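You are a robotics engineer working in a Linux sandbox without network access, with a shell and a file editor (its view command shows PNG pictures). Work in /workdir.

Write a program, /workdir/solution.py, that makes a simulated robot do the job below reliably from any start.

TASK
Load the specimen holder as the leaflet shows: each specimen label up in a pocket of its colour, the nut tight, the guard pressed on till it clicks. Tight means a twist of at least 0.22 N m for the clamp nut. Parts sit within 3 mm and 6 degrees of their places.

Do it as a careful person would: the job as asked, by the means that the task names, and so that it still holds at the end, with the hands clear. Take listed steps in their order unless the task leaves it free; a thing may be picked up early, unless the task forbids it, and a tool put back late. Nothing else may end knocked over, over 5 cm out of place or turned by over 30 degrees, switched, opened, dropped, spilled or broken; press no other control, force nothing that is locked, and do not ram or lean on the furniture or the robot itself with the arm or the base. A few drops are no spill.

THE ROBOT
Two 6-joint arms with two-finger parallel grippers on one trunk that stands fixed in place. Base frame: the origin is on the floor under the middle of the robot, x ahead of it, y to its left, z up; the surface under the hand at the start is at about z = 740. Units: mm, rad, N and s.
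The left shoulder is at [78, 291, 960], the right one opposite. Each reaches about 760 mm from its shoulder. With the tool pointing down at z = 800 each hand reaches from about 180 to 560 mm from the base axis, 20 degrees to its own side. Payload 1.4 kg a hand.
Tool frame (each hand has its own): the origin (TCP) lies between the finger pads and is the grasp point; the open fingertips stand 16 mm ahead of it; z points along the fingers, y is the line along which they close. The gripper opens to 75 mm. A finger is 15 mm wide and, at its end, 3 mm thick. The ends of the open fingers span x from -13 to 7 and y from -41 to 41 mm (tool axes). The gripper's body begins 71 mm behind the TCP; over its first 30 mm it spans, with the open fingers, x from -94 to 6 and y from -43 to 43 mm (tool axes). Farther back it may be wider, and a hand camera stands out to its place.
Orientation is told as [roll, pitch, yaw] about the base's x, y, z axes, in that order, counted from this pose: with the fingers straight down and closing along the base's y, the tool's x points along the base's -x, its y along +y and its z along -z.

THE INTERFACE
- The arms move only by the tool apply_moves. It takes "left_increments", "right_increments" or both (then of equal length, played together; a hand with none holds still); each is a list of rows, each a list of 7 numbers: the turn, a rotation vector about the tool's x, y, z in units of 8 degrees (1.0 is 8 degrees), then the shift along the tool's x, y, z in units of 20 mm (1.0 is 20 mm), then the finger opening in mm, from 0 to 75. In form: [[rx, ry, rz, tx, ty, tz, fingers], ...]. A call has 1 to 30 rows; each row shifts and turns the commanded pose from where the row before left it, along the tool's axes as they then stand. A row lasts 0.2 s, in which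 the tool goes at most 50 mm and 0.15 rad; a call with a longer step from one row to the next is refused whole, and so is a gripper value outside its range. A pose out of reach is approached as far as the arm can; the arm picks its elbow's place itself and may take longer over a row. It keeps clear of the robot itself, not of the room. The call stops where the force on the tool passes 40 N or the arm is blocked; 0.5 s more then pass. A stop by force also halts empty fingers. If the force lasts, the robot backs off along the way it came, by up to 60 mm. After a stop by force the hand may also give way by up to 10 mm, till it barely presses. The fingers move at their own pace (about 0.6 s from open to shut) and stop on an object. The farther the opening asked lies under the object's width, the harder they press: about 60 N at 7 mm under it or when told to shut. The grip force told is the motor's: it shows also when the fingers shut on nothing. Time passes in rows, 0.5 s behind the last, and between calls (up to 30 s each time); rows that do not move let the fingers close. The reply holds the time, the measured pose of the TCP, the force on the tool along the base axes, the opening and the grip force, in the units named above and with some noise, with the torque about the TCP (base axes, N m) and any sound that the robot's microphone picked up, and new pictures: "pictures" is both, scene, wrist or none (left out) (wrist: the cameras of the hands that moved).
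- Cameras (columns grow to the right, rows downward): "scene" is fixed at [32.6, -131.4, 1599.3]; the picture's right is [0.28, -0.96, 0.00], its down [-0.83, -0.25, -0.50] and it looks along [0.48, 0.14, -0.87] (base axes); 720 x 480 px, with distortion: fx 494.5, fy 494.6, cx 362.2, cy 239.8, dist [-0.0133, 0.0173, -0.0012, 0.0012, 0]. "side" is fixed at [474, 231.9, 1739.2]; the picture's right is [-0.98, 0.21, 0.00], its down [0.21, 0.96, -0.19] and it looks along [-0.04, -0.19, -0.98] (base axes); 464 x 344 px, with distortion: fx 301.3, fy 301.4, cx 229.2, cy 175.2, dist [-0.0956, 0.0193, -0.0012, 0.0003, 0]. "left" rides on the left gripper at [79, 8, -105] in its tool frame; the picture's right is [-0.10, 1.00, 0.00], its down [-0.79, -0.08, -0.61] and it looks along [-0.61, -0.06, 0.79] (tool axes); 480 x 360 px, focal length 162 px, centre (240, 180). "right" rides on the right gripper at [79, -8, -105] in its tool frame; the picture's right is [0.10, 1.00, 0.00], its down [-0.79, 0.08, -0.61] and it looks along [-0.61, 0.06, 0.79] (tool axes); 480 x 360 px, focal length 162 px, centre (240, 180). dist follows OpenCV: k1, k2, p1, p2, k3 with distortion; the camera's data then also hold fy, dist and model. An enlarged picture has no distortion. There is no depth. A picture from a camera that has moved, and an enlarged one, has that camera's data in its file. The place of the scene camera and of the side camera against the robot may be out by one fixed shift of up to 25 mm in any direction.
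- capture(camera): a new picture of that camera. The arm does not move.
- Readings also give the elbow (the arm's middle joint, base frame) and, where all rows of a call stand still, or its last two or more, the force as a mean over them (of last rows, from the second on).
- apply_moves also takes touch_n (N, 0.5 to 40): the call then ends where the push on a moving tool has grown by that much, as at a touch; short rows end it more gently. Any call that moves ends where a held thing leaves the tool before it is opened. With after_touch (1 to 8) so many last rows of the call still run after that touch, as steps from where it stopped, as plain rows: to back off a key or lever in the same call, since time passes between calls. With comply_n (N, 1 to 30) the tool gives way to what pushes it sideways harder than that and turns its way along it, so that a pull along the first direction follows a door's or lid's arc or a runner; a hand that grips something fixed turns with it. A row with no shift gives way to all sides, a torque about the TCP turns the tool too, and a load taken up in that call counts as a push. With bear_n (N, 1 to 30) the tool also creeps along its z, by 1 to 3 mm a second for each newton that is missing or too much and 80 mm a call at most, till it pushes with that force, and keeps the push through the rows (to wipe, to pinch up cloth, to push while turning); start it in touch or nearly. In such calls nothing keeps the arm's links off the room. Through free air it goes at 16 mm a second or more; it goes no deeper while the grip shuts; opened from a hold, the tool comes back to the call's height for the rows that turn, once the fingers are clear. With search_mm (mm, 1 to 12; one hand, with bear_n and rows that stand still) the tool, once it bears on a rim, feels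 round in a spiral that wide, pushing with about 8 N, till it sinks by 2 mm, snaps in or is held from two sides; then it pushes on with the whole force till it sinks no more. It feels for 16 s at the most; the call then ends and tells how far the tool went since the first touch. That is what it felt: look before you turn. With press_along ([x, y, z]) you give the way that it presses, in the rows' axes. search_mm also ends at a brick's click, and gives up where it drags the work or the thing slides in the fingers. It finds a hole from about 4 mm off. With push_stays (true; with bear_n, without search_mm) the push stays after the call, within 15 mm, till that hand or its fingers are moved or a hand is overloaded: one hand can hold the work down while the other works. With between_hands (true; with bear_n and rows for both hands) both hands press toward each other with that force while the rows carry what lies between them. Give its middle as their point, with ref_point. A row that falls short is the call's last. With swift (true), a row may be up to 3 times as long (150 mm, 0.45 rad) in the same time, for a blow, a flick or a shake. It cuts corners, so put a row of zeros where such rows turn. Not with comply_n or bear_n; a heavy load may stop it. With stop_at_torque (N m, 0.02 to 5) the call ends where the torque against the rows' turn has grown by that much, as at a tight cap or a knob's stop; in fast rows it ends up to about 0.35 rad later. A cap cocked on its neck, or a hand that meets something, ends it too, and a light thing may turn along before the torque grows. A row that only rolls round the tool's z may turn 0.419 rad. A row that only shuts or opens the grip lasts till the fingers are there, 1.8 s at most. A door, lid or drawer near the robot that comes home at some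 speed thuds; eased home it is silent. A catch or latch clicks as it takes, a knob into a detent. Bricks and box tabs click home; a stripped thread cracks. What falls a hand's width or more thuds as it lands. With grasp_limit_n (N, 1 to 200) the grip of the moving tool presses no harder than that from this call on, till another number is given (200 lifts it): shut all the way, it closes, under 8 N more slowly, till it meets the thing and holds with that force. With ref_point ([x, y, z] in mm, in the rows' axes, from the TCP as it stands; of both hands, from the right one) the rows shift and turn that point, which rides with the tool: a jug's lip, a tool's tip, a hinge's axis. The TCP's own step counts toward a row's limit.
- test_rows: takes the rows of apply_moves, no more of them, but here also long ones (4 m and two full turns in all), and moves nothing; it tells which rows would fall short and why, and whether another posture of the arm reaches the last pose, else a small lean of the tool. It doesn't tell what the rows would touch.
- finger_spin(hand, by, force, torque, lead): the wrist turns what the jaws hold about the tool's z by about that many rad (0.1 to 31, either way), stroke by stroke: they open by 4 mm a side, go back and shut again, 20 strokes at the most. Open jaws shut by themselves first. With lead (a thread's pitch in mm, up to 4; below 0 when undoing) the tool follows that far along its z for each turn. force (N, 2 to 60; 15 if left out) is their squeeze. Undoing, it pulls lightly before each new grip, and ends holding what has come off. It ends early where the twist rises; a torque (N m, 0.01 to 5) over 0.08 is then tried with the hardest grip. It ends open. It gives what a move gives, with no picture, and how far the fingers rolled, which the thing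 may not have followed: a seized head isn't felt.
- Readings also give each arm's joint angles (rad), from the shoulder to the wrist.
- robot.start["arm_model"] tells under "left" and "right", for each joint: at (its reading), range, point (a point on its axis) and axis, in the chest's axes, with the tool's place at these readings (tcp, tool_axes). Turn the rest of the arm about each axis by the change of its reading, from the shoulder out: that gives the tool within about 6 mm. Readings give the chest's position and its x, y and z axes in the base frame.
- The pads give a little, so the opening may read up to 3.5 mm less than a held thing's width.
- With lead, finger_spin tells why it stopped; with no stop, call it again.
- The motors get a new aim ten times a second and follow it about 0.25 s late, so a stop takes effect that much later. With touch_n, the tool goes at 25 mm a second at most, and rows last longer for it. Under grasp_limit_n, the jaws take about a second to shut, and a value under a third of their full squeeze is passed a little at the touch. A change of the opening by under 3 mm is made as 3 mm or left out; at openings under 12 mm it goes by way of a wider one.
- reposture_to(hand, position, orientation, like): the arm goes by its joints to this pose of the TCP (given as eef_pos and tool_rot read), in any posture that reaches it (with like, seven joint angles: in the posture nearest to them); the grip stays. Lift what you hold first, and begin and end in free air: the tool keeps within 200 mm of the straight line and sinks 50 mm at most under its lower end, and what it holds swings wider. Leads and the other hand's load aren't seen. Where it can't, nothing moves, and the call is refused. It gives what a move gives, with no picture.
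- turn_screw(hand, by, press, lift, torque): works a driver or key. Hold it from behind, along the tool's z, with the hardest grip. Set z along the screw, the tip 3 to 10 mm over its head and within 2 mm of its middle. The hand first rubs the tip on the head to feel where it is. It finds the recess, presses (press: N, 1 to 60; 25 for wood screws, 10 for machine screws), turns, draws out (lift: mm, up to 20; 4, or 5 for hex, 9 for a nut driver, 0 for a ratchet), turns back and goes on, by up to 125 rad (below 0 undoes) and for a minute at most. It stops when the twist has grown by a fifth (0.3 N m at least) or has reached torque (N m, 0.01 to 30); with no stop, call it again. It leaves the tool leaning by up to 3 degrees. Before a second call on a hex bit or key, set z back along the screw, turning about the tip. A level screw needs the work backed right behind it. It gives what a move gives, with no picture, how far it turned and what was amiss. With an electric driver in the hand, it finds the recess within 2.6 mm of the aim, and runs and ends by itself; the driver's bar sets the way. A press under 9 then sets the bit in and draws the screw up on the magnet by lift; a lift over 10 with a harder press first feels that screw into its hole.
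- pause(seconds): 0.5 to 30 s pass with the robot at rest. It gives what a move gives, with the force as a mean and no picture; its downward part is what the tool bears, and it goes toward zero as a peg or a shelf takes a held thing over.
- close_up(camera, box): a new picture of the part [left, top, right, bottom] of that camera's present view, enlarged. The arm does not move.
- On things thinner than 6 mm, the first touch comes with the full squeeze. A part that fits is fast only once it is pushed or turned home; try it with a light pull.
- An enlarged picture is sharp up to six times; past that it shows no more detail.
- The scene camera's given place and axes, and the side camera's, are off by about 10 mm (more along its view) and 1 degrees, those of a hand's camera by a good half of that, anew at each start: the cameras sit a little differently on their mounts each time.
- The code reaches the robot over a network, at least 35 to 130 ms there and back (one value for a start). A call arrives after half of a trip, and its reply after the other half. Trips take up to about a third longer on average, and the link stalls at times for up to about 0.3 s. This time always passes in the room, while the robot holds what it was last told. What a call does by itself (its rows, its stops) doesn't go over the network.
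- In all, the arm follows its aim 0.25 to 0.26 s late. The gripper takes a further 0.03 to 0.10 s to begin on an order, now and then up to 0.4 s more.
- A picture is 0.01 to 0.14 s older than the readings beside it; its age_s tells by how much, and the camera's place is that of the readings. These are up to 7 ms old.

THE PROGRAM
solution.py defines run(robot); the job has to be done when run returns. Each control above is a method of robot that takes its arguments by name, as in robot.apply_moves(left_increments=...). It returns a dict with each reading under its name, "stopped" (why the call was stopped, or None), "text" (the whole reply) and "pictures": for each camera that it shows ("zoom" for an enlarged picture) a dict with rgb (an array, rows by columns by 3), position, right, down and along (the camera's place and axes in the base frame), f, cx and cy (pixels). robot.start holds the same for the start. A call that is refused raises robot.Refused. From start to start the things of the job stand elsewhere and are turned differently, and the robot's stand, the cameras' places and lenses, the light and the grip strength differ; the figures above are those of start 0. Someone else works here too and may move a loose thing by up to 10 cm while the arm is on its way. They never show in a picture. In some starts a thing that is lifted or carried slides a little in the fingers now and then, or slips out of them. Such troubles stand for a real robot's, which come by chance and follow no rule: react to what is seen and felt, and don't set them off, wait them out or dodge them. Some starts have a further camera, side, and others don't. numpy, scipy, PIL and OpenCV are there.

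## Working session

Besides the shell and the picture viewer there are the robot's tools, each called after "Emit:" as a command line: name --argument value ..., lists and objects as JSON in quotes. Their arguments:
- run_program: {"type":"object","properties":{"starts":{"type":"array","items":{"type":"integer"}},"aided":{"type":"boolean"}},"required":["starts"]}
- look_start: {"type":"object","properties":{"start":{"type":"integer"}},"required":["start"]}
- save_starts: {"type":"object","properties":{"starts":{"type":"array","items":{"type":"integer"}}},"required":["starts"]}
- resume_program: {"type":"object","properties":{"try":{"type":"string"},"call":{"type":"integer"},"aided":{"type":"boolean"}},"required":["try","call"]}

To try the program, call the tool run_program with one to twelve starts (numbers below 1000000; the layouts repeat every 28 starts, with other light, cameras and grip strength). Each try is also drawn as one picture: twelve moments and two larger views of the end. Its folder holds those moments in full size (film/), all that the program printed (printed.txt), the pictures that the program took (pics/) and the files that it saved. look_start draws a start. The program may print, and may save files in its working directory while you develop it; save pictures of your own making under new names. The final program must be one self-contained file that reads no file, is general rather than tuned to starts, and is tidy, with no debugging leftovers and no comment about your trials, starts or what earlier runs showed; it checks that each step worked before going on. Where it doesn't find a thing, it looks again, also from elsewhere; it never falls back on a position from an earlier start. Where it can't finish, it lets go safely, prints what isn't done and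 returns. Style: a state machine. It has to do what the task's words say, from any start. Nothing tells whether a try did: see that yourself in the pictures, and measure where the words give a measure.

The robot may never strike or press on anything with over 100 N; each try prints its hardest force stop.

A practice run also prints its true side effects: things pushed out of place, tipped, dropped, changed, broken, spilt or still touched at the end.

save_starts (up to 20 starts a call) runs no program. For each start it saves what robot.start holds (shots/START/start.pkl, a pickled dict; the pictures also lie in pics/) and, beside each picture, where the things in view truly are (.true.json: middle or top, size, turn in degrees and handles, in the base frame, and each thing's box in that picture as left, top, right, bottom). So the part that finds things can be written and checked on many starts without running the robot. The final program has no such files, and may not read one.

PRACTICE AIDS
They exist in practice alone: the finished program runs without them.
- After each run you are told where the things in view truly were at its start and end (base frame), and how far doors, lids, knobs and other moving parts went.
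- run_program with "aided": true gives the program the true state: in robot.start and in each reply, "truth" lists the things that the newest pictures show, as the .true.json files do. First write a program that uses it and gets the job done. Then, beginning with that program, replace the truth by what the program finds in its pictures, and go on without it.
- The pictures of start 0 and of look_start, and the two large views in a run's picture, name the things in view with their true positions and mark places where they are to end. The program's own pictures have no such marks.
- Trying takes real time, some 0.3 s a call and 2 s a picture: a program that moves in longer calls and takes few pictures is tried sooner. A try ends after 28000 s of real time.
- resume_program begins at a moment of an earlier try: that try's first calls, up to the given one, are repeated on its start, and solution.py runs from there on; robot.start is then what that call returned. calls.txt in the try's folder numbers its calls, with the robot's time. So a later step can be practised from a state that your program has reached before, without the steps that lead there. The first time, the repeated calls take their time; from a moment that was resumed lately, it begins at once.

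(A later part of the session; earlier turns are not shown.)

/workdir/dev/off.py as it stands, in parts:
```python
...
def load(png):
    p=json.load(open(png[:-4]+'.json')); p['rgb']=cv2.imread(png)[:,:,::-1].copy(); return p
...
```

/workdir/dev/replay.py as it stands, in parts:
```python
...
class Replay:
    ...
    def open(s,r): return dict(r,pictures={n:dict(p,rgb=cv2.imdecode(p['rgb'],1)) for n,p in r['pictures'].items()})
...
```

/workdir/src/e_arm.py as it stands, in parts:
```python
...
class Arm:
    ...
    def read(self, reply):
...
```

```bash
cd /workdir && cat src/c_vision.py src/f_spot.py
```

```text
# ----------------------------------------------------------------------------
# Pictures, and fitting an outline to them
# ----------------------------------------------------------------------------

LUM, RED, GREEN, GOLD = range(4)
CHANNELS = np.array([[0.33, 0.34, 0.33], [1, -0.6, -0.4], [-1.2, 1.2, 0], [0.5, 0.5, -1]], np.float32)


class View:
    """A picture with its lens, and T, the best estimate of the camera's pose."""

    def __init__(self, picture, white=None):
        self.rgb = np.asarray(picture["rgb"], np.float32)
        self.height, self.width = self.rgb.shape[:2]
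        self.f = np.array([picture["f"], picture.get("fy", picture["f"])])
        self.centre = np.array([picture["cx"], picture["cy"]]) - 0.5
        self.dist = np.array(picture["dist"], float) if picture.get("dist") is not None else np.zeros(5)
        self.told = from_axes([picture["right"], picture["down"], picture["along"]], picture["position"])
        self.T = self.told.copy()
        self.white = self.table_colour() if white is None else white
        self.hidden = np.zeros((self.height, self.width), np.uint8)
        self.maps = (self.rgb / self.white) @ CHANNELS.T
        self.smooth = cv2.GaussianBlur(self.maps, (0, 0), 0.9)
        self.gx = cv2.Sobel(self.smooth, cv2.CV_32F, 1, 0) / 8
        self.gy = cv2.Sobel(self.smooth, cv2.CV_32F, 0, 1) / 8

    def table_colour(self):
        pixels = self.rgb[::3, ::3].reshape(-1, 3)
        level = pixels.mean(1)
        bright = (level >= np.percentile(level, 70)) & (level <= np.percentile(level, 95))
        return np.maximum(np.median(pixels[bright], 0), 1.0)

    def image(self, points):
        """Pixels of points given in the camera's frame."""
        xy = points[..., :2] / np.maximum(points[..., 2:], 1.0)
        if self.dist.any():
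            k1, k2, p1, p2, k3 = self.dist
            x, y = xy[..., 0], xy[..., 1]
            r2 = np.minimum(x * x + y * y, 1.5)
            k = 1 + r2 * (k1 + r2 * (k2 + r2 * k3))
            xy = np.stack([x * k + 2 * p1 * x * y + p2 * (r2 + 2 * x * x),
                           y * k + p1 * (r2 + 2 * y * y) + 2 * p2 * x * y], -1)
        return xy * self.f + self.centre

    def project(self, points):
        return self.image(carry(inv(self.T), points))

    def bearing(self, pixel):
        """Unit direction of a pixel in the camera's frame."""
        xy = (np.asarray(pixel, float) - self.centre) / self.f
        for _ in range(8 if self.dist.any() else 0):
            xy = xy + (pixel - self.image(np.append(xy, 1.0))) / self.f
        return unit(np.append(xy, 1.0))

    def at_height(self, pixel, z):
        ray = self.T[:3, :3] @ self.bearing(pixel)
        return self.T[:3, 3] + ray * (z - self.T[2, 3]) / min(ray[2], -0.02)

    def shows(self, pixels, border=2):
        u, v = np.rint(pixels[..., 0]).astype(int), np.rint(pixels[..., 1]).astype(int)
        inside = (u >= border) & (u < self.width - border) & (v >= border) & (v < self.height - border)
        return inside & (self.hidden[v.clip(0, self.height - 1), u.clip(0, self.width - 1)] == 0)

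    def cover(self, points, mask, grow=0.0):
        """Paints the convex outline of points (camera frame) into a mask."""
        pixels = self.image(points).clip(-4000, 4000).astype(np.float32)
        hull = np.rint(cv2.convexHull(pixels) * 8).astype(np.int32)
        cv2.fillConvexPoly(mask, hull, 1, shift=3)
        if grow >= 0.5:
            cv2.polylines(mask, [hull], True, 1, int(round(2 * grow)), shift=3)
        return mask


def sample(layers, pixels):
    pixels = np.asarray(pixels, np.float32)
    return cv2.remap(layers, pixels[..., 0], pixels[..., 1], cv2.INTER_LINEAR, borderMode=cv2.BORDER_REPLICATE)


def circle(radius, z, centre=(0.0, 0.0), count=24):
    a = np.arange(count) * 2 * np.pi / count
    return np.stack([centre[0] + radius * np.cos(a), centre[1] + radius * np.sin(a), np.full(count, float(z))], 1)


class Outline:
    """The edges of a body as seen from the point eye, in the body's frame.

    Each sample is a row: point (3), tangent (3), outward direction (3), the channel that
    shows the edge, and the sign of that channel's step outward (0: either).
    """

    def __init__(self, eye):
        self.eye, self.rows, self.solids = eye, [], []

    def add(self, points, tangent, outward, channel, sign):
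        columns = [np.broadcast_to(c, (len(points), 3)) for c in (points, tangent, outward)]
        self.rows.append(np.hstack(columns + [np.tile([channel, sign], (len(points), 1))]))

    def ring(self, radius, z, channel, sign, centre=(0.0, 0.0), count=40, side=None):
        """A level circle; side keeps its "near" or its "far" arc alone."""
        outward = circle(1.0, 0.0, count=count)
        points = circle(radius, z, centre, count)
        facing = (outward * (self.eye - points)).sum(1) / norm(self.eye - points, axis=1)
        keep = {None: np.ones(count, bool), "near": facing > 0.05, "far": facing < -0.05}[side]
        self.add(points[keep], np.cross(UP, outward[keep]), outward[keep], channel, sign)

    def line(self, a, b, outward, channel, sign, count=8):
        a, b = np.asarray(a, float), np.asarray(b, float)
        self.add(a + np.outer((np.arange(count) + 0.5) / count, b - a), unit(b - a), outward, channel, sign)

    def flanks(self, radius, low, high, channel, sign, centre=(0.0, 0.0), count=6):
        """The two straight edges of an upright cylinder's silhouette."""
        to_eye = self.eye[:2] - centre
        if norm(to_eye) > 1.5 * radius:
            for way in (-1, 1):
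                a = heading(to_eye) + way * np.arccos(radius / norm(to_eye))
                outward = np.array([np.cos(a), np.sin(a), 0.0])
                foot = np.append(centre, 0.0) + radius * outward
                self.line(foot + low * UP, foot + high * UP, outward, channel, sign, count)

    def solid(self, radius, low, high, centre=(0.0, 0.0)):
        """An upright cylinder that hides the edges behind it."""
        self.solids.append((np.asarray(centre, float), radius - 0.3, low + 0.3, high - 0.3))

    def visible(self):
        rows = np.vstack(self.rows)
        points, seen = rows[:, :3], np.ones(len(rows), bool)
        ray = self.eye - points
        rise = np.where(np.abs(ray[:, 2]) < 1e-6, 1e-6, ray[:, 2])
        for centre, radius, low, high in self.solids:
            t = np.sort([(low - points[:, 2]) / rise, (high - points[:, 2]) / rise], 0).clip(0, 1)
            offset = points[:, :2] - centre
            nearest = np.clip(-(offset * ray[:, :2]).sum(1) / ((ray[:, :2] ** 2).sum(1) + 1e-9), t[0], t[1])
            seen &= (t[1] <= t[0]) | (norm(offset + nearest[:, None] * ray[:, :2], axis=1) > radius)
        return rows[seen]


class Fit:
    """Fits a body's outline to a picture. T is the body's pose in the camera's frame."""

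    STEP = 0.006

    def __init__(self, view, shape, T):
        self.view, self.shape, self.T = view, shape, T.copy()
        self.support, self.share, self.count, self.info = 0.0, 0.0, 0, np.zeros((6, 6))

    def lay_out(self):
        outline = Outline(inv(self.T)[:3, 3])
        self.shape(outline)
        rows = outline.visible()
        here, along, out = (self.view.image(carry(self.T, rows[:, :3] + 0.05 * d))
                            for d in (0, rows[:, 3:6], rows[:, 6:9]))
        normal = (along - here)[:, ::-1] * [1, -1]
        normal /= norm(normal, axis=1)[:, None] + 1e-12
        normal *= np.where((normal * (out - here)).sum(1) < 0, -1, 1)[:, None]
        return rows, here, normal

    def slope(self, rows, pixels, normal):
        """Steepness, with the expected sign, at pixels (samples x places x 2)."""
        pick = np.arange(len(rows)), slice(None), rows[:, 9].astype(int)
        g = sample(self.view.gx, pixels)[pick] * normal[:, :1] + sample(self.view.gy, pixels)[pick] * normal[:, 1:]
        return np.where(rows[:, 10:] == 0, 0.6 * np.abs(g), g * rows[:, 10:]) * self.view.shows(pixels)

    def slide(self, reach):
        """Moves the body across the line of sight, by up to reach pixels, to its best match."""
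        rows, pixels, normal = self.lay_out()
        keep = slice(None, None, 1 + len(rows) // 160)
        steps = np.arange(-reach, reach + 0.1, max(1.0, min(2.0, reach / 20), reach / 60))
        shifts = np.stack(np.meshgrid(steps, steps), -1).reshape(-1, 2)
        g = self.slope(rows[keep], pixels[keep, None] + shifts, normal[keep])
        score = np.tanh(g.clip(0) / 0.025).mean(0).reshape(len(steps), -1)
        best = shifts[np.argmax(cv2.GaussianBlur(score, (0, 0), 0.8))]
        middle = carry(self.T, rows[:, :3].mean(0))
        aim = self.view.bearing(self.view.image(middle) + best)
        self.T = pose(rotm(swing(unit(middle), aim))) @ self.T
        return self

    def match(self):
        """How well the outline lies on edges where it stands, from 0 to 1."""
        rows, pixels, normal = self.lay_out()
        return np.tanh(self.slope(rows, pixels[:, None], normal).clip(0) / 0.025).mean()

    def spin(self, yaws):
        """Turns the body about its z to the best match among these yaws."""
        poses = [self.T @ standing(0, 0, 0, yaw) for yaw in yaws]
        self.T = max(poses, key=lambda T: Fit(self.view, self.shape, T).match())
        return self

    def colour(self, points):
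        """The median of each channel at those of the body's points that are in view."""
        pixels = self.view.image(carry(self.T, points))
        pixels = pixels[self.view.shows(pixels)]
        return np.median(sample(self.view.maps, pixels[None])[0], 0) if len(pixels) else np.full(4, np.nan)

    def candidates(self, rows, pixels, normal, reach):
        """The three steepest edges along each sample's normal: offsets and strengths."""
        offsets = np.arange(-reach - 1, reach + 1.1, 0.5)
        tangent = normal[:, ::-1] * [1, -1]
        g = np.mean([self.slope(rows, (pixels + s * tangent)[:, None] + offsets[:, None] * normal[:, None], normal)
                     for s in (-1.5, 0, 1.5)], 0)
        a, b, c = g[:, :-2], g[:, 1:-1], g[:, 2:]
        peaks = np.where((b > a) & (b >= c) & (b > self.STEP), b, 0.0)
        places = offsets[1:-1] + 0.25 * (a - c) / np.minimum(a - 2 * b + c, -1e-9)
        top = np.argsort(-peaks, 1)[:, :3]
        return np.take_along_axis(places, top, 1), np.take_along_axis(peaks, top, 1)

    def refine(self, doubt, reaches=(10, 5, 3), prior=None):
        """Robust least squares. doubt is the covariance of the turn and shift from the prior, in the body's axes."""
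        prior = self.T.copy() if prior is None else prior
        stiffness = np.linalg.inv(doubt)
        for reach in reaches:
            rows, pixels, normal = self.lay_out()
            shown = self.view.shows(pixels)
            rows, pixels, normal = rows[shown], pixels[shown], normal[shown]
            self.count, self.share = len(rows), shown.sum() / max(len(shown), 1)
            if self.count < 10:
                self.support = 0.0
                return self
            places, strength = self.candidates(rows, pixels, normal, reach)
            trust = np.tanh(strength / 0.02) * np.sqrt(strength / (strength[:, :1] + 1e-9))

            def offset(T):
                return ((self.view.image(carry(T, rows[:, :3])) - pixels) * normal).sum(1)

            J = np.stack([offset(self.T @ pose(rotm(d[:3]), d[3:])) / 1e-4 for d in 1e-4 * np.eye(6)], 1)
            for scale in np.geomspace(0.6 * reach, max(0.6, 0.15 * reach), 5):
                now = offset(self.T)
                miss = places - now[:, None]
                weights = trust / (1 + (miss / scale) ** 2) ** 2
                best = np.arange(len(rows)), weights.argmax(1)
                miss, weight = miss[best], weights[best] / (scale ** 2 + 0.5)
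                self.info, pull = J.T @ (J * weight[:, None]), J.T @ (weight * miss)
                step = np.linalg.solve(self.info + stiffness, pull - stiffness @ twist(inv(prior) @ self.T))
                self.T, self.pull = self.T @ pose(rotm(step[:3]), step[3:]), pull - self.info @ step
            self.rows, self.found = rows, (np.abs(miss) < 1.3) & (strength[best] > 0)
            self.miss, self.edges = miss, pixels + places[best][:, None] * normal
            self.support = float(self.found.mean())
        return self


# ----------------------------------------------------------------------------
# Finding parts anywhere in a picture
# ----------------------------------------------------------------------------

TABLE = 740.0
ARM_FOOT = np.array([60.0, 300.0])
GRID = 2.5
GROUND = np.stack(np.meshgrid(np.arange(100, 950, GRID), np.arange(-650, 780, GRID), indexing="ij"), -1)


def stands_out(fit, name):
    """Whether a dark part is evenly dark within its outline and has bright table all round it."""
    kind, view = KINDS[name], fit.view
    body, around = np.zeros((2, view.height, view.width), np.uint8)
    hull = carry(fit.T, np.vstack([circle(kind.radius - 1, z) for z in (1, kind.height - 2)]))
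    size = view.f[0] * kind.radius / fit.T[2, 3]
    view.cover(hull, around, 3.5 + 0.4 * size)
    around &= 1 - view.cover(hull, body.copy(), 2 + 0.15 * size)
    inside, outside = (view.maps[..., LUM][(m > 0) & (view.hidden == 0)] for m in (view.cover(hull, body), around))
    return min(len(inside), len(outside)) > 10 and np.percentile(outside, 20) > 1.35 * np.median(inside)


def looks_right(name, fit):
    """Whether a fitted outline has enough edges under it and the colours of such a part."""
    if fit.support < {"disc": 0.5, "nut": 0.5, "black": 0.8, "guard": 0.8}.get(name, 0.62):
        return False
    if name in TINT:
        label, top = fit.colour(circle(5.5, 24)), fit.colour(circle(11.5, 24))
        tinted = {"red": top[RED] > 0.12, "green": top[GREEN] > 0.06 and top[RED] < 0,
                  "black": abs(top[RED]) < 0.05 and top[GREEN] < 0.06}[name]
        return tinted and label[LUM] > 1.15 * top[LUM] + 0.1 and label[LUM] > 0.5
    if name == "guard":
        middle, rim = fit.colour(circle(4, 21)), fit.colour(circle(10, 19))
        return rim[LUM] < 0.7 and middle[LUM] < min(0.7, 1.7 * rim[LUM] + 0.1) and np.abs(middle[1:]).max() < 0.06
    if name == "nut":
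        top = fit.colour(circle(13, 14))
        return top[GOLD] > max(0.15, top[RED])
    if name == "plate":
        top = fit.colour(np.array([[x, y, PLATE_TOP] for x in (-74, -64, 64, 74) for y in (-74, -64, 64, 74)]))
        return top[LUM] < 0.75 and top[GOLD] < -0.03 and top[GOLD] < -0.8 * top[GREEN]
    if name == "disc":
        rings = {c: fit.colour(np.vstack([circle(18.7, DISC_TOP, p) for k, p in POCKETS if k == c])) for c in TINT}
        return not rings["red"][RED] < rings["green"][RED] + 0.06
    top = fit.colour(circle(40, 6))
    return top[LUM] > 0.3 and np.abs(top[1:]).max() < 0.1


def blobs(view):
    """Names and places of coloured or dark patches that have about the size of a small part."""
    level, red, green, gold = np.moveaxis(view.smooth, 2, 0)
    around = cv2.morphologyEx(level.copy(), cv2.MORPH_CLOSE, np.ones((int(0.15 * view.f[0]) | 1,) * 2, np.uint8))
    masks = [(["red"], (red > 0.1) & (red > gold)), (["nut"], (gold > 0.13) & (gold > red)),
             (["green"], green > 0.06), (["green"], green > 0.15),
             (["black", "guard"], level < 0.75 * around), (["black", "guard"], level < 0.5 * around)]
    for names, mask in masks:
        mask = cv2.morphologyEx((mask & (view.hidden == 0)).astype(np.uint8), cv2.MORPH_OPEN, np.ones((2, 2), np.uint8))
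        for contour in cv2.findContours(mask, cv2.RETR_LIST, cv2.CHAIN_APPROX_SIMPLE)[0]:
            moments = cv2.moments(cv2.convexHull(contour))
            if moments["m00"] < 12 or cv2.contourArea(contour, True) > 0:
                continue
            pixel = np.array([moments["m10"], moments["m01"]]) / moments["m00"]
            for name in names:
                kind = KINDS[name]
                place = view.at_height(pixel, TABLE + kind.height / 2)[:2]
                hull = np.vstack([circle(kind.radius, TABLE + z, place) for z in (0, kind.height)])
                area = cv2.contourArea(cv2.convexHull(view.project(hull).astype(np.float32)))
                if 0.4 * area < moments["m00"] < 2.0 * area:
                    yield name, place, 0.0


def peaks(score, floor, number):
    score = score.copy()
    for _ in range(number):
        i, j = np.unravel_index(score.argmax(), score.shape)
        if score[i, j] < floor:
            return
        yield i, j
        score[max(i - 12, 0):i + 13, max(j - 12, 0):j + 13] = 0


def outlines(view):
    """Names, places and yaws at which the table, seen from above, shows the rim of a large part."""
    points = carry(inv(view.T), np.dstack([GROUND, np.full(GROUND.shape[:2], TABLE + 10)]))
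    pixels = view.image(points)
    shown = cv2.erode((view.shows(pixels) & (points[..., 2] > 30)).astype(np.uint8), np.ones((3, 3), np.uint8))
    level = cv2.GaussianBlur(sample(view.smooth[..., LUM].copy(), pixels), (0, 0), 0.8)
    slope = (cv2.Sobel(level, cv2.CV_32F, 0, 1) + 1j * cv2.Sobel(level, cv2.CV_32F, 1, 0)) / 8 * shown
    way = slope / (np.abs(slope) + 1e-6)

    def correlate(field, places, ways):
        kernel = np.zeros((105, 105), np.complex64)
        np.add.at(kernel, tuple(np.rint([places.real / GRID + 52, places.imag / GRID + 52]).astype(int)), ways / len(ways))
        return sum(cv2.filter2D(part(field).astype(np.float32), -1, cv2.GaussianBlur(part(kernel), (0, 0), 0.8),
                                borderType=cv2.BORDER_CONSTANT) for part in (np.real, np.imag))

    ring = np.exp(2j * np.pi * np.arange(180) / 180)
    for name in ("disc", "pressure plate"):
        score = correlate(way ** 2 * np.tanh(np.abs(slope) / 0.008), KINDS[name].radius * ring, ring ** 2)
        for i, j in peaks(score, 0.2, 4):
            yield name, GROUND[i, j], 0.0
    normals = np.repeat(1j ** np.arange(4), 60)
    square = normals * (PLATE_HALF + 1j * np.tile(np.linspace(-80, 80, 60), 4))
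    yaws = rad(np.arange(0, 90, 6))
    field = way * np.tanh(np.abs(slope) / 0.03)
    scores = np.array([correlate(field, square * np.exp(1j * yaw), normals * np.exp(1j * yaw)) for yaw in yaws])
    for i, j in peaks(scores.max(0), 0.25, 3):
        yield "plate", GROUND[i, j], yaws[scores[:, i, j].argmax()]


def spot(view, tilt):
    """The parts that stand on the table in a picture whose tilt is known that well: (name, fit), best first."""
    found = []
    for name, place, yaw in [*blobs(view), *outlines(view)]:
        T = inv(view.T) @ standing(*place, TABLE, yaw)
        distance, kind = norm(T[:3, 3]), KINDS[name]
        size = view.f[0] * kind.radius / distance
        if norm(np.abs(place) - ARM_FOOT) > 800 or view.T[2, 3] - TABLE < 0.3 * distance or size < 3.5:
            continue
        fit = Fit(view, kind.shape, T)
        rise = 2 + tilt * norm(view.T[:2, 3] - place)
        doubt = np.diag([tilt, tilt, 0.1, 12, 12, rise]) ** 2
        if name == "disc":
            fit.spin(rad(np.arange(0, 180, 7.5))).slide(0.1 * size)
        elif name != "plate":
            fit.slide(0.1 * size + 3)
        fit.refine(doubt, (0.06 * size + 3, 3, 2))
        if fit.share > 0.55 and looks_right(name, fit) and (name not in ("black", "guard") or stands_out(fit, name)):
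            found.append((name, fit))
    kept = []
    for name, fit in sorted(found, key=lambda f: (-KINDS[f[0]].radius, -f[1].support)):
        if all(norm((inv(other.T) @ fit.T)[:2, 3]) > max(KINDS[big].radius, 20) for big, other in kept):
            kept.append((name, fit))
    return kept
```

```bash
cd /workdir && tail -75 runs/019_start1/log.txt | cut -c1-220; cat runs/019_start1/printed.txt | cut -c1-400 | tail -30
```

```text
STROKE 6 z 48.8->48.0 turned -199.2 of -200 F [-6.6 -2.6  0.1] M [0.16, -0.2, 0.11] off [-1.3  1.2]
  [329] pressure plate: sup 1.00 n 45 chi 0 moved [ 0.2 -0.3  0.2]
  [329] nut: sup 0.84 n 76 chi 0 moved [-0.2  0.6 -0. ]
   nut at [-0.2  0.6 48. ] 0.1
  [333] settle [ 7.4 -3.8  8.1] 0.8deg -> [-3.6 -0.8 -0.2] 2.2deg in 4
STROKE 7 z 48.0->47.2 turned -199.5 of -200 F [-5.3 -2.4  0.3] M [0.29, -0.37, 0.04] off [-1.3  1.6]
  [341] pressure plate: sup 1.00 n 43 chi 0 moved [-0.  -0.2  0. ]
  [341] nut: sup 0.82 n 77 chi 0 moved [-0.1  0.7 -0. ]
   nut at [-0.1  0.6 47.3] 0.1
  [345] settle [ 7.8 -3.9  9.4] 0.7deg -> [-4.5 -1.3  0.6] 2.6deg in 4
STROKE 8 z 47.3->45.6 turned -199.4 of -200 F [-5.7 -1.8  0.2] M [0.11, -0.23, 0.12] off [-1.4  0.7]
  [353] pressure plate: sup 0.97 n 35 chi 0 moved [ 0.2 -0.6 -0. ]
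  [353] nut: sup 0.90 n 71 chi 1 moved [-0.3  0.9  0.6]
   nut at [-0.3  0.8 46.2] 0.1
  [357] settle [ 9.  -1.9 11. ] 1.0deg -> [-5.6 -2.2 -0.2] 3.1deg in 4
STROKE 9 z 46.2->44.8 turned -199.2 of -200 F [-8.1 -2.7 -1.6] M [0.23, -0.46, 0.11] off [-1.8  0.9]
  [365] pressure plate: sup 0.97 n 35 chi 0 moved [-0.1 -0.2  0. ]
  [365] nut: sup 0.87 n 78 chi 2 moved [-0.2  1.   0.8]
   nut at [-0.2  0.9 45.5] 0.1
  [369] settle [ 8.3 -4.6  8.7] 0.6deg -> [-3.3 -2.8  0.1] 2.8deg in 4
STROKE 10 z 45.5->44.4 turned -197.9 of -200 F [-3.5 -2.5 -0.1] M [0.1, 0.04, 0.39] off [-1.2 -0.1]
  [377] pressure plate: sup 0.97 n 35 chi 0 moved [ 0.5 -0.4 -0.2]
  [377] nut: sup 0.81 n 78 chi 1 moved [-0.2  0.9  0.6]
   nut at [-0.2  0.8 44.9] 0.0
  [381] settle [ 9.1 -3.7 11.3] 0.6deg -> [-5.8 -3.5  0. ] 3.6deg in 4
  [383] stopped: stopped in row 23 (left hand): the held thing left the tool; the commanded pose is now the measured one
STROKE 11 z 45.0->52.4 turned -103.5 of -200 F [ 0.  -0.5  0.1] M [0.0, -0.01, -0.06] off [27.6  8.3]
  [387] pressure plate: sup 0.83 n 66 chi 6 moved [-0.5  2.4  0.3]
  [387] nut: sup 0.92 n 77 chi 17 moved [-1.  -0.3 -3.7]
nut [-1.1 -0.4 49.6]
PICK guard [517.5 563.7] left grip (24, 6) tilt 15 az 30 cost 0.9 final True t 869
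  [389] guard: sup 0.94 n 49 chi 1 moved [ 0.6 -1.6 -0.2]
  [391] guard: sup 1.00 n 49 chi 1 moved [-0.5 -0.5  0. ]
  [392] settle [-3.2  2.1  0.8] 0.9deg -> [-0.3  0.2 -3.1] 0.5deg in 1
  [397] settle [-2.2 -1.  -0.5] 0.2deg -> [1.7 0.7 0.1] 0.9deg in 4
== press_guard [398] t 891
  [400] plate: sup 1.00 n 37 chi 2 moved [ 1.2 -0.8  0.4]
  [400] disc: sup 1.00 n 17 NOT FOUND
  [400] pressure plate: sup 0.95 n 39 chi 4 moved [-0.4  0.4 -0.3]
  [400] nut: sup 0.95 n 65 chi 13 moved [ 0.6  0.  -2.2]
  [400] guard(held): sup 0.89 n 35 chi 1 moved [-0.2 -0.2  1. ]
  [402] plate: sup 1.00 n 24 chi 0 moved [0.5 0.  0.1]
  [402] disc: sup 0.00 n 6 NOT FOUND
  [402] pressure plate: sup 0.96 n 27 chi 4 moved [-0.5  0.1 -0.2]
  [402] nut: sup 0.75 n 40 chi 0 moved [ 0.1  0.1 -0.2]
  [402] guard(held): sup 0.78 n 36 chi 0 moved [-0.2 -0.1  0.3]
  [406] settle [-2.1  0.1 -1.8] 0.6deg -> [-0.2 -0.3  1.1] 0.7deg in 4
  [407] pressed (){'circling': 0.0}: off [ 0.6 -0.2  0.8] lean 0.3 F [-1.9 -0.9  3.7]
  [408] pressed (4,): off [0.4 0.2 1.7] lean 0.2 F [ 0.1 -0.8  6.5]
out the tool's z of: [2.094, -2.094]
chest position: [-0.0, -0.2, 960.0]
chest axes: [[1.0, 0.0, 0.0001], [0.0, 1.0, 0.0001], [-0.0001, -0.0001, 1.0]] ['stopped', 'text', 't', 'chest position', 'chest axes', 'pictures']
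  [409] pressed (8,): off [ 0.2 -0.1  0.4] lean 0.2 F [-0.   0.9 12.9]
out the tool's z of: [2.094, -2.094]
chest position: [-0.1, -0.2, 960.0]
chest axes: [[1.0, 0.0, 0.0002], [0.0, 1.0, 0.0002], [-0.0002, -0.0002, 1.0]] ['stopped', 'text', 't', 'chest position', 'chest axes', 'pictures']
  [410] pressed (14,): off [-0.4  0.1  0.1] lean 0.4 F [ 4.7  1.7 11.5]
out the tool's z of: [2.094, -2.094]
chest position: [-0.0, -0.2, 960.0]
chest axes: [[1.0, 0.0, 0.0002], [0.0, 1.0, 0.0002], [-0.0002, -0.0002, 1.0]] ['stopped', 'text', 't', 'chest position', 'chest axes', 'pictures']
  [411] heard: snap
  [411] pressed (20,): off [-1.3 -0.3 -2. ] lean 0.9 F [-1.  -0.2 18.1]
's z of: [2.094, -2.094]
chest position: [-0.1, -0.3, 960.0]
chest axes: [[1.0, 0.0, 0.0003], [0.0, 1.0, 0.0003], [-0.0003, -0.0003, 1.0]]
heard: snap ['stopped', 'text', 't', 'chest position', 'chest axes', 'heard', 'pictures']
  [412] pressed (28,): off [-4.4 -1.1 -4.4] lean 1.1 F [ 3.7  1.2 20.4]
out the tool's z of: [2.094, -2.094]
chest position: [-0.1, -0.3, 960.0]
chest axes: [[1.0, 0.0, 0.0003], [0.0, 1.0, 0.0003], [-0.0003, -0.0003, 1.0]] ['stopped', 'text', 't', 'chest position', 'chest axes', 'pictures']
  [416] nut: sup 0.92 n 48 chi 6 moved [ 0.7  0.9 -0.7]
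  [416] guard: sup 0.97 n 29 chi 22 moved [2.4 0.8 4. ]
guard [ 2.4  0.8 58.8]
== finish [416] t 924
The holder is loaded.
out the tool's z of: [2.094, -2.094]
chest position: [-0.1, -0.2, 960.0]
chest axes: [[1.0, 0.0, 0.0002], [0.0, 1.0, 0.0002], [-0.0002, -0.0002, 1.0]] ['stopped', 'text', 't', 'chest position', 'chest axes', 'pictures']
out the tool's z of: [2.094, -2.094]
chest position: [-0.0, -0.2, 960.0]
chest axes: [[1.0, 0.0, 0.0002], [0.0, 1.0, 0.0002], [-0.0002, -0.0002, 1.0]] ['stopped', 'text', 't', 'chest position', 'chest axes', 'pictures']
chest position: [-0.1, -0.3, 960.0]
chest axes: [[1.0, 0.0, 0.0003], [0.0, 1.0, 0.0003], [-0.0003, -0.0003, 1.0]]
heard: snap ['stopped', 'text', 't', 'chest position', 'chest axes', 'heard', 'pictures']
out the tool's z of: [2.094, -2.094]
chest position: [-0.1, -0.3, 960.0]
chest axes: [[1.0, 0.0, 0.0003], [0.0, 1.0, 0.0003], [-0.0003, -0.0003, 1.0]] ['stopped', 'text', 't', 'chest position', 'chest axes', 'pictures']
guard [ 2.4  0.8 58.8]
The holder is loaded.
calls 417 t 929 cpu 16
```

```bash
cd /workdir && ls runs/019_start1 | tr '\n' ' ' | cut -c1-900; echo; sed -n 1,60p runs/019_start1/log.txt | cut -c1-200; python - <<'E'
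import pickle
L=pickle.load(open('/workdir/runs/019_start1/rec.pkl','rb'))
print(len(L))
for i,(n,k,r) in enumerate(L):
    if n=='apply_moves' and 'stop_at_torque' in k:
        print(i,len(k['left_increments']),r['t'],r['left_wrist_torque'],r['left_opening'],r['left_grip_force'],r['stopped'], [round(x,3) for x in r['left_joint angles']])
print(L[-2][2]['text'])
E
```

```text
calls.txt ck0186.pkl ck0197.pkl ck0210.pkl ck0221.pkl ck0230.pkl ck0236.pkl ck0245.pkl ck0251.pkl ck0264.pkl ck0273.pkl ck0282.pkl ck0292.pkl ck0304.pkl ck0316.pkl ck0326.pkl ck0338.pkl ck0350.pkl ck0362.pkl ck0374.pkl ck0387.pkl ck0398.pkl ck0416.pkl film film.png log.txt o189.jpg o191.jpg o199.jpg o201.jpg o212.jpg o214.jpg o223.jpg o225.jpg o232.jpg o234.jpg o242.jpg o244.jpg o245.jpg o247.jpg o249.jpg o253.jpg o255.jpg o260.jpg o267.jpg o276.jpg o285.jpg o295.jpg o307.jpg o319.jpg o329.jpg o341.jpg o353.jpg o365.jpg o377.jpg o387.jpg o389.jpg o391.jpg o400.jpg o402.jpg o416.jpg pics printed.txt rec.pkl solution.py start.pkl 

== start_nut [186] t 359
  [189] plate: sup 1.00 n 89 chi 0 moved [ 0.3 -0.3 -0.2]
  [189] disc: sup 0.97 n 74 chi 1 moved [ 0.2 -0.2  0. ]
  [189] pressure plate: sup 0.95 n 92 chi 1 moved [ 0.2 -0.2 -0.1]
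  [189] nut(held): sup 0.94 n 67 chi 1 moved [-0.6  1.5 -0.5]
  [191] plate: sup 0.99 n 84 chi 0 moved [ 0.4  0.2 -0. ]
  [191] disc: sup 0.99 n 70 chi 1 moved [ 0.1 -0.1 -0. ]
  [191] pressure plate: sup 0.87 n 76 chi 0 moved [ 0.1 -0.1 -0. ]
  [191] nut(held): sup 0.93 n 67 chi 0 moved [-0.1  0.1 -0.1]
  [192] settle [-2.2  1.6 -1.1] 0.5deg -> [-0.5 -0.5 -0.6] 0.7deg in 1
  [193] pressed (){'circling': 0.0}: off [2.3 0.5 4.5] lean 0.7 F [0.4 0.7 4.4]
  [194] pressed (){'circling': 2.0}: off [2.  1.8 5.1] lean 1.0 F [ 2.1  0.6 -0.7]
  [195] pressed (){'circling': 3.5}: off [2.3 2.1 5.8] lean 1.0 F [ 3.4  1.1 -0.9]
Trouble: the nut does not go on the stud
== recover [195] t 387
== search [197] t 390
== start_nut [197] t 390
  [199] plate: sup 0.99 n 91 chi 0 moved [ 0.1  0.1 -0.1]
  [199] disc: sup 0.95 n 75 chi 0 moved [ 0.1 -0.1  0. ]
  [199] pressure plate: sup 0.94 n 94 chi 0 moved [ 0.  -0.1  0.1]
  [199] nut(held): sup 0.94 n 68 chi 0 moved [-0.   0.1 -0.1]
  [201] plate: sup 1.00 n 82 chi 0 moved [0.4 0.3 0.1]
  [201] disc: sup 0.99 n 71 chi 1 moved [ 0.1 -0.1 -0. ]
  [201] pressure plate: sup 0.91 n 74 chi 0 moved [-0.  -0.1  0.1]
  [201] nut(held): sup 0.94 n 68 chi 0 moved [-0.  0. -0.]
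  [205] settle [-7.3 -2.2 -4.7] 0.9deg -> [-2.7 -1.3 -4.2] 0.7deg in 4
  [206] pressed (){'circling': 0.0}: off [-0.1 -0.4  4.5] lean 0.5 F [-6.4 -2.5  0.5]
  [207] pressed (){'circling': 2.0}: off [1.5 0.6 5.6] lean 0.8 F [4.6 1.1 0.2]
  [208] pressed (){'circling': 3.5}: off [1.5 1.5 5.7] lean 0.8 F [5.5 0.9 0.8]
Trouble: the nut does not go on the stud
== recover [208] t 417
== search [210] t 420
== start_nut [210] t 420
  [212] plate: sup 0.99 n 93 chi 0 moved [-0.7  0.  -0.2]
  [212] disc: sup 0.96 n 76 chi 0 moved [ 0.1 -0.1  0. ]
  [212] pressure plate: sup 0.95 n 91 chi 0 moved [ 0.  -0.   0.1]
  [212] nut(held): sup 0.94 n 68 chi 0 moved [-0.  0. -0.]
  [214] plate: sup 0.99 n 84 chi 1 moved [ 0.6  0.3 -0. ]
  [214] disc: sup 0.97 n 71 chi 0 moved [ 0.1 -0.  -0.1]
  [214] pressure plate: sup 0.85 n 74 chi 0 moved [ 0. -0. -0.]
  [214] nut(held): sup 0.93 n 68 chi 0 moved [-0.  0. -0.]
  [216] settle [-0.6  0.7 -2.5] 0.4deg -> [ 0.4 -0.5  0.9] 0.4deg in 2
  [217] pressed (){'circling': 0.0}: off [-0.4 -0.9  4.2] lean 0.3 F [-0.2  0.5  4.5]
  [218] pressed (){'circling': 2.0}: off [0.3 0.2 4.9] lean 0.3 F [3.6 1.2 0.1]
  [219] pressed (){'circling': 3.5}: off [0.7 1.4 4.9] lean 1.0 F [ 0.7  0.  -1.5]
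Trouble: the nut does not go on the stud
== recover [219] t 443
== search [221] t 446
== put_back [221] t 446
== set_down [221] t 446
  [223] nut(held): sup 0.65 n 69 chi 1 moved [-0.1 -0.   0.1]
  [225] nut(held): sup 0.90 n 69 chi 0 moved [-0. -0.  0.]
  [226] settle [-1.3  0.9  0.1] 0.4deg -> [-0.8 -0.1 -0.1] 0.5deg in 1
  [227] pressed (2.0,): off [-0.6 -1.5 -1.4] lean 0.4 F [-3.8 -2.7  1.5]
PICK nut [324.4 488.5] left grip (41, 2.5) tilt 10 az 40 cost 0.4 final True t 463
  [232] nut: sup 0.99 n 82 chi 2 moved [-1.   0.5 -0.8]
  [234] nut: sup 0.89 n 84 chi 1 moved [-0.3 -0.6 -0.6]
  [234] settle [ 0.7 -1.3 -1.7] 0.4deg
  [235] settle [ 0.6  0.8 -0.6] 0.4deg
== start_nut [236] t 472
232
75 30 523.6 [0.17, 0.08, 0.09] 41.0 49.7 None [-0.325, 0.663, 0.0, 1.538, 0.78, 1.417, -0.742]
76 13 526.8 [-0.01, -0.28, 0.14] 41.0 49.8 None [-0.316, 0.672, 0.0, 1.522, 0.958, 1.368, -1.721]
84 30 549.4 [0.3, -0.21, 0.08] 39.6 49.8 None [-0.321, 0.663, 0.0, 1.539, 0.782, 1.433, -0.738]
85 13 552.6 [0.17, 0.01, 0.08] 39.6 49.6 None [-0.318, 0.66, 0.0, 1.541, 0.935, 1.372, -1.717]
93 30 575.8 [0.18, -0.15, 0.07] 41.3 49.8 None [-0.321, 0.654, 0.0, 1.546, 0.778, 1.433, -0.735]
94 13 579.1 [0.15, -0.29, 0.09] 41.3 50.4 None [-0.325, 0.661, 0.0, 1.538, 0.942, 1.365, -1.724]
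103 30 604.3 [0.45, -0.3, 0.11] 39.6 49.8 None [-0.312, 0.672, 0.0, 1.52, 0.794, 1.445, -0.724]
104 13 607.5 [0.28, -0.32, 0.09] 39.6 49.7 None [-0.311, 0.661, 0.0, 1.536, 0.942, 1.375, -1.703]
115 30 638.2 [0.32, -0.26, 0.09] 41.0 49.3 None [-0.311, 0.668, 0.0, 1.536, 0.773, 1.438, -0.738]
116 13 641.4 [0.17, -0.35, 0.14] 41.0 49.6 None [-0.312, 0.658, 0.0, 1.548, 0.927, 1.365, -1.71]
127 30 670.3 [0.37, -0.19, 0.08] 39.6 49.2 None [-0.312, 0.668, 0.0, 1.538, 0.773, 1.442, -0.731]
128 13 673.6 [0.27, -0.38, 0.09] 39.6 49.0 None [-0.312, 0.66, 0.0, 1.55, 0.923, 1.374, -1.709]
137 30 699.6 [0.18, 0.03, 0.12] 41.3 49.5 None [-0.316, 0.658, 0.0, 1.562, 0.754, 1.445, -0.738]
138 13 702.8 [0.16, -0.2, 0.11] 41.3 49.9 None [-0.321, 0.667, 0.0, 1.55, 0.92, 1.375, -1.721]
149 30 732.6 [0.27, -0.18, 0.13] 39.6 49.6 None [-0.312, 0.663, 0.0, 1.548, 0.766, 1.447, -0.731]
150 13 735.8 [0.29, -0.37, 0.04] 39.6 49.1 None [-0.318, 0.663, 0.0, 1.55, 0.922, 1.374, -1.717]
161 30 764.8 [0.31, -0.23, 0.11] 41.3 50.5 None [-0.311, 0.658, 0.0, 1.557, 0.754, 1.449, -0.726]
162 13 768.0 [0.11, -0.23, 0.12] 41.0 49.6 None [-0.316, 0.656, 0.0, 1.566, 0.906, 1.372, -1.712]
173 30 797.4 [0.15, 0.13, 0.12] 39.6 49.6 None [-0.309, 0.665, 0.0, 1.552, 0.756, 1.452, -0.724]
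174 13 800.6 [0.23, -0.46, 0.11] 39.6 49.5 None [-0.312, 0.66, 0.0, 1.566, 0.902, 1.375, -1.703]
185 30 831.3 [0.29, -0.19, 0.08] 41.3 49.3 None [-0.311, 0.663, 0.0, 1.56, 0.749, 1.456, -0.726]
186 13 836.2 [0.1, 0.04, 0.39] 41.0 49.1 None [-0.319, 0.665, 0.0, 1.559, 0.904, 1.368, -1.686]
197 30 864.2 [0.0, -0.01, -0.06] 0.0 38.5 stopped in row 23 (left hand): the held thing left the tool; the commanded pose is now the measured one [-0.319, 0.677, 0.0, 1.513, 0.653, 1.574, -0.056]
5.00 times; it has an f, cx and cy of its own
```

```bash
cd /workdir && sed -n 60,118p runs/019_start1/log.txt | cut -c1-170; cat dev/replay.py dev/grab.py; python - <<'E'
import json,glob
print(open(glob.glob('/workdir/shots/1/pics/*scene.true.json')[0]).read()[:900])
E
```

```text
== start_nut [236] t 472
  [237] stopped: stopped in row 6 (left hand): the held thing left the tool; the commanded pose is now the measured one
Trouble: the left arm was stopped: stopped in row 6 (left hand): the held thing left the tool; the commanded pose is now the measured one
== recover [237] t 475
== search [240] t 479
== search [242] t 481
== search [245] t 486
PICK nut [333.6 483.7] left grip (41, 2.5) tilt 10 az 20 cost 0.5 final True t 486
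  [247] nut: sup 0.96 n 81 chi 2 moved [ 0.7 -0.8 -0.4]
  [249] nut: sup 0.89 n 84 chi 2 moved [-0.4  0.  -0.8]
  [249] settle [-0.1 -1.4 -0.3] 0.3deg
  [250] settle [ 0.8 -0.6 -0.6] 0.3deg
== start_nut [251] t 499
  [253] plate: sup 1.00 n 89 chi 0 moved [ 0.1 -0.3 -0.1]
  [253] disc: sup 0.97 n 73 chi 0 moved [ 0.1 -0.1  0.1]
  [253] pressure plate: sup 0.93 n 90 chi 0 moved [ 0.  -0.   0.1]
  [253] nut(held): sup 0.94 n 68 chi 0 moved [ 0.1  0.1 -0.4]
  [255] plate: sup 1.00 n 85 chi 1 moved [0.7 0.3 0.1]
  [255] disc: sup 0.99 n 70 chi 0 moved [ 0.1  0.  -0. ]
  [255] pressure plate: sup 0.88 n 77 chi 0 moved [ 0. -0. -0.]
  [255] nut(held): sup 0.91 n 68 chi 0 moved [-0.1  0.1 -0.1]
  [257] settle [-0.5  1.5 -0.8] 0.4deg -> [-0.5  0.5 -2.3] 0.4deg in 2
  [258] pressed (){'circling': 0.0}: off [0.2 0.8 0.8] lean 0.2 F [-0.4  0.7  1.2]
  [259] pressed (3.0,): off [-0.8  1.5 -0.3] lean 0.2 F [-0.8  1.   5.6]
  [260] pressure plate: sup 0.91 n 56 chi 0 moved [-0.3 -0.  -0.2]
  [260] nut(held): sup 0.94 n 62 chi 0 moved [-0.   0.  -0.1]
STROKE 0 z 51.8->51.3 turned -199.7 of -200 F [-6.8 -2.8  1.1] M [-0.01, -0.28, 0.14] off [-1.5  1.1]
  [267] pressure plate: sup 0.94 n 48 chi 1 moved [ 0.1 -0.8  0.2]
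  [267] nut: sup 0.86 n 77 chi 1 moved [-0.3  0.8  0.7]
   nut at [-0.3  0.7 51.9] 0.1
  [268] settle [ 3.4 -2.9  5. ] 0.6deg -> [ 0.2 -1.  -1.6] 0.5deg in 1
STROKE 1 z 51.9->51.7 turned -199.1 of -200 F [ 0.6 -0.4 -3.7] M [0.17, 0.01, 0.08] off [-1.7  2.3]
  [276] pressure plate: sup 0.93 n 46 chi 1 moved [ 0.2 -0.9  0.2]
  [276] nut: sup 0.83 n 77 chi 1 moved [-0.3  0.6 -0.2]
   nut at [-0.2  0.5 51.6] 0.1
  [277] settle [ 4.8 -1.7  5.3] 1.0deg -> [-0.6 -1.7  0.4] 0.8deg in 1
STROKE 2 z 51.6->50.7 turned -199.5 of -200 F [-7.2 -3.3  0.8] M [0.15, -0.29, 0.09] off [-1.9  1.5]
  [285] pressure plate: sup 0.98 n 47 chi 1 moved [-0.2 -0.7  0.3]
  [285] nut: sup 0.83 n 77 chi 1 moved [-0.3  0.7  0.1]
   nut at [-0.2  0.6 50.8] 0.1
  [287] settle [ 5.7 -1.6  5.1] 0.8deg -> [-1.2  1.6  0.2] 1.0deg in 2
STROKE 3 z 50.8->50.2 turned -199.2 of -200 F [ 5.2  1.6 -0.1] M [0.28, -0.32, 0.09] off [-2.   2.7]
  [295] pressure plate: sup 0.98 n 47 chi 0 moved [-0.2 -0.6  0.2]
  [295] nut: sup 0.92 n 77 chi 1 moved [-0.3  0.7 -0.2]
   nut at [-0.2  0.6 50.2] 0.1
  [299] settle [ 5.6 -3.   4.3] 0.5deg -> [-2.5  2.4 -0.8] 1.6deg in 4
STROKE 4 z 50.2->49.2 turned -199.4 of -200 F [-0.1 -0.1 -0.1] M [0.17, -0.35, 0.14] off [-1.5  1.4]
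  [307] pressure plate: sup 0.98 n 46 chi 0 moved [ 0.  -0.5  0.1]
  [307] nut: sup 0.92 n 78 chi 1 moved [-0.2  0.8  0. ]
   nut at [-0.2  0.7 49.3] 0.1
  [311] settle [ 7.9 -3.1  7.1] 1.0deg -> [-1.8  0.  -1. ] 1.6deg in 4
STROKE 5 z 49.3->48.8 turned -199.0 of -200 F [ 0.1  0.1 -0.3] M [0.27, -0.38, 0.09] off [-1.5  2.1]
  [319] pressure plate: sup 0.98 n 46 chi 0 moved [ 0.1 -0.5  0.1]
  [319] nut: sup 0.85 n 78 chi 0 moved [-0.1  0.6 -0.1]
   nut at [-0.1  0.5 48.8] 0.1
  [321] settle [ 5.8 -4.2  6.8] 0.6deg -> [ 0.5 -1.7 -2.3] 1.3deg in 2
STROKE 6 z 48.8->48.0 turned -199.2 of -200 F [-6.6 -2.6  0.1] M [0.16, -0.2, 0.11] off [-1.3  1.2]
  [329] pressure plate: sup 1.00 n 45 chi 0 moved [ 0.2 -0.3  0.2]
  [329] nut: sup 0.84 n 76 chi 0 moved [-0.2  0.6 -0. ]
# python dev/replay.py RUN [solution]: replays a recorded try through solution.py; overlays go to /tmp/rp
import pickle,sys,os,cv2,shutil
class Replay:
    class Refused(Exception): pass
    def __init__(s,run):
        s.log=pickle.load(open(f'/workdir/runs/{run}/rec.pkl','rb')); s.i=0; s.start=s.open(s.log[0][2])
    def open(s,r): return dict(r,pictures={n:dict(p,rgb=cv2.imdecode(p['rgb'],1)) for n,p in r['pictures'].items()})
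    def __getattr__(s,name):
        def call(**k):
            s.i+=1
            if s.i>=len(s.log) or s.log[s.i][0]!=name: raise SystemExit(f'replay diverged at call {s.i}: {name}')
            return s.open(s.log[s.i][2])
        return call
if __name__=='__main__':
    shutil.rmtree('/tmp/rp',ignore_errors=True); os.makedirs('/tmp/rp'); os.chdir('/tmp/rp'); g={}
    f=sys.argv[2] if len(sys.argv)>2 else '/workdir/solution.py'
    exec(compile(open(f).read(),f,'exec'),g); g['run'](Replay(sys.argv[1]))
# grab(run, name): replays a try and returns [(call, view, pose of part in camera frame after the measurement)]
import sys,io,os,contextlib
sys.path.insert(0,'/workdir/dev'); from replay import Replay
def grab(run,name):
    g={}; f=f'/workdir/runs/{run}/solution.py'; exec(compile(open(f).read(),f,'exec'),g); g['_D']['save']=False; W=g['World']; old=W.measure; out=[]
    def measure(self,view,part,*a,**k):
        r=old(self,view,part,*a,**k)
        if part.name==name: out.append((self.robot.n,view,g['inv'](view.camera.pose())@part.pose(),r))
        return r
    W.measure=measure; os.makedirs('/tmp/rp',exist_ok=True); os.chdir('/tmp/rp')
    with contextlib.redirect_stdout(io.StringIO()): g['run'](Replay(run))
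    return out
{"time_s": 0.0, "things": [{"name": "loading plate", "centre": [460.0, 435.0, 753.0], "size": [170.0, 170.0, 26.0], "yaw": -91.0, "tilt": 0, "foot_top_z": [740.0, 766.0], "box": [392, 201, 517, 295]}, {"name": "holder disc", "centre": [471.0, 747.0, 774.0], "size": [150.0, 150.0, 68.0], "yaw": 125.0, "tilt": 0, "foot_top_z": [740.0, 808.0], "box": [346, 125, 414, 173]}, {"name": "black specimen", "centre": [413.0, 226.0, 752.0], "size": [30.0, 30.0, 24.0], "yaw": 28.0, "tilt": 0, "foot_top_z": [740.0, 764.0], "box": [487, 328, 508, 351]}, {"name": "green specimen", "centre": [596.0, 399.0, 752.0], "size": [30.0, 30.0, 24.0], "yaw": 168.0, "tilt": 0, "foot_top_z": [740.0, 764.0], "box": [515, 223, 533, 242]}, {"name": "red specimen", "centre": [540.0, 286.0, 752.0], "size": [30.0, 30.0, 24.0], "yaw": 108.0, "tilt": 0, "foot_top_z": [740.0, 764.0], "box": [527, 275, 547, 296]}, {"name": "b
```

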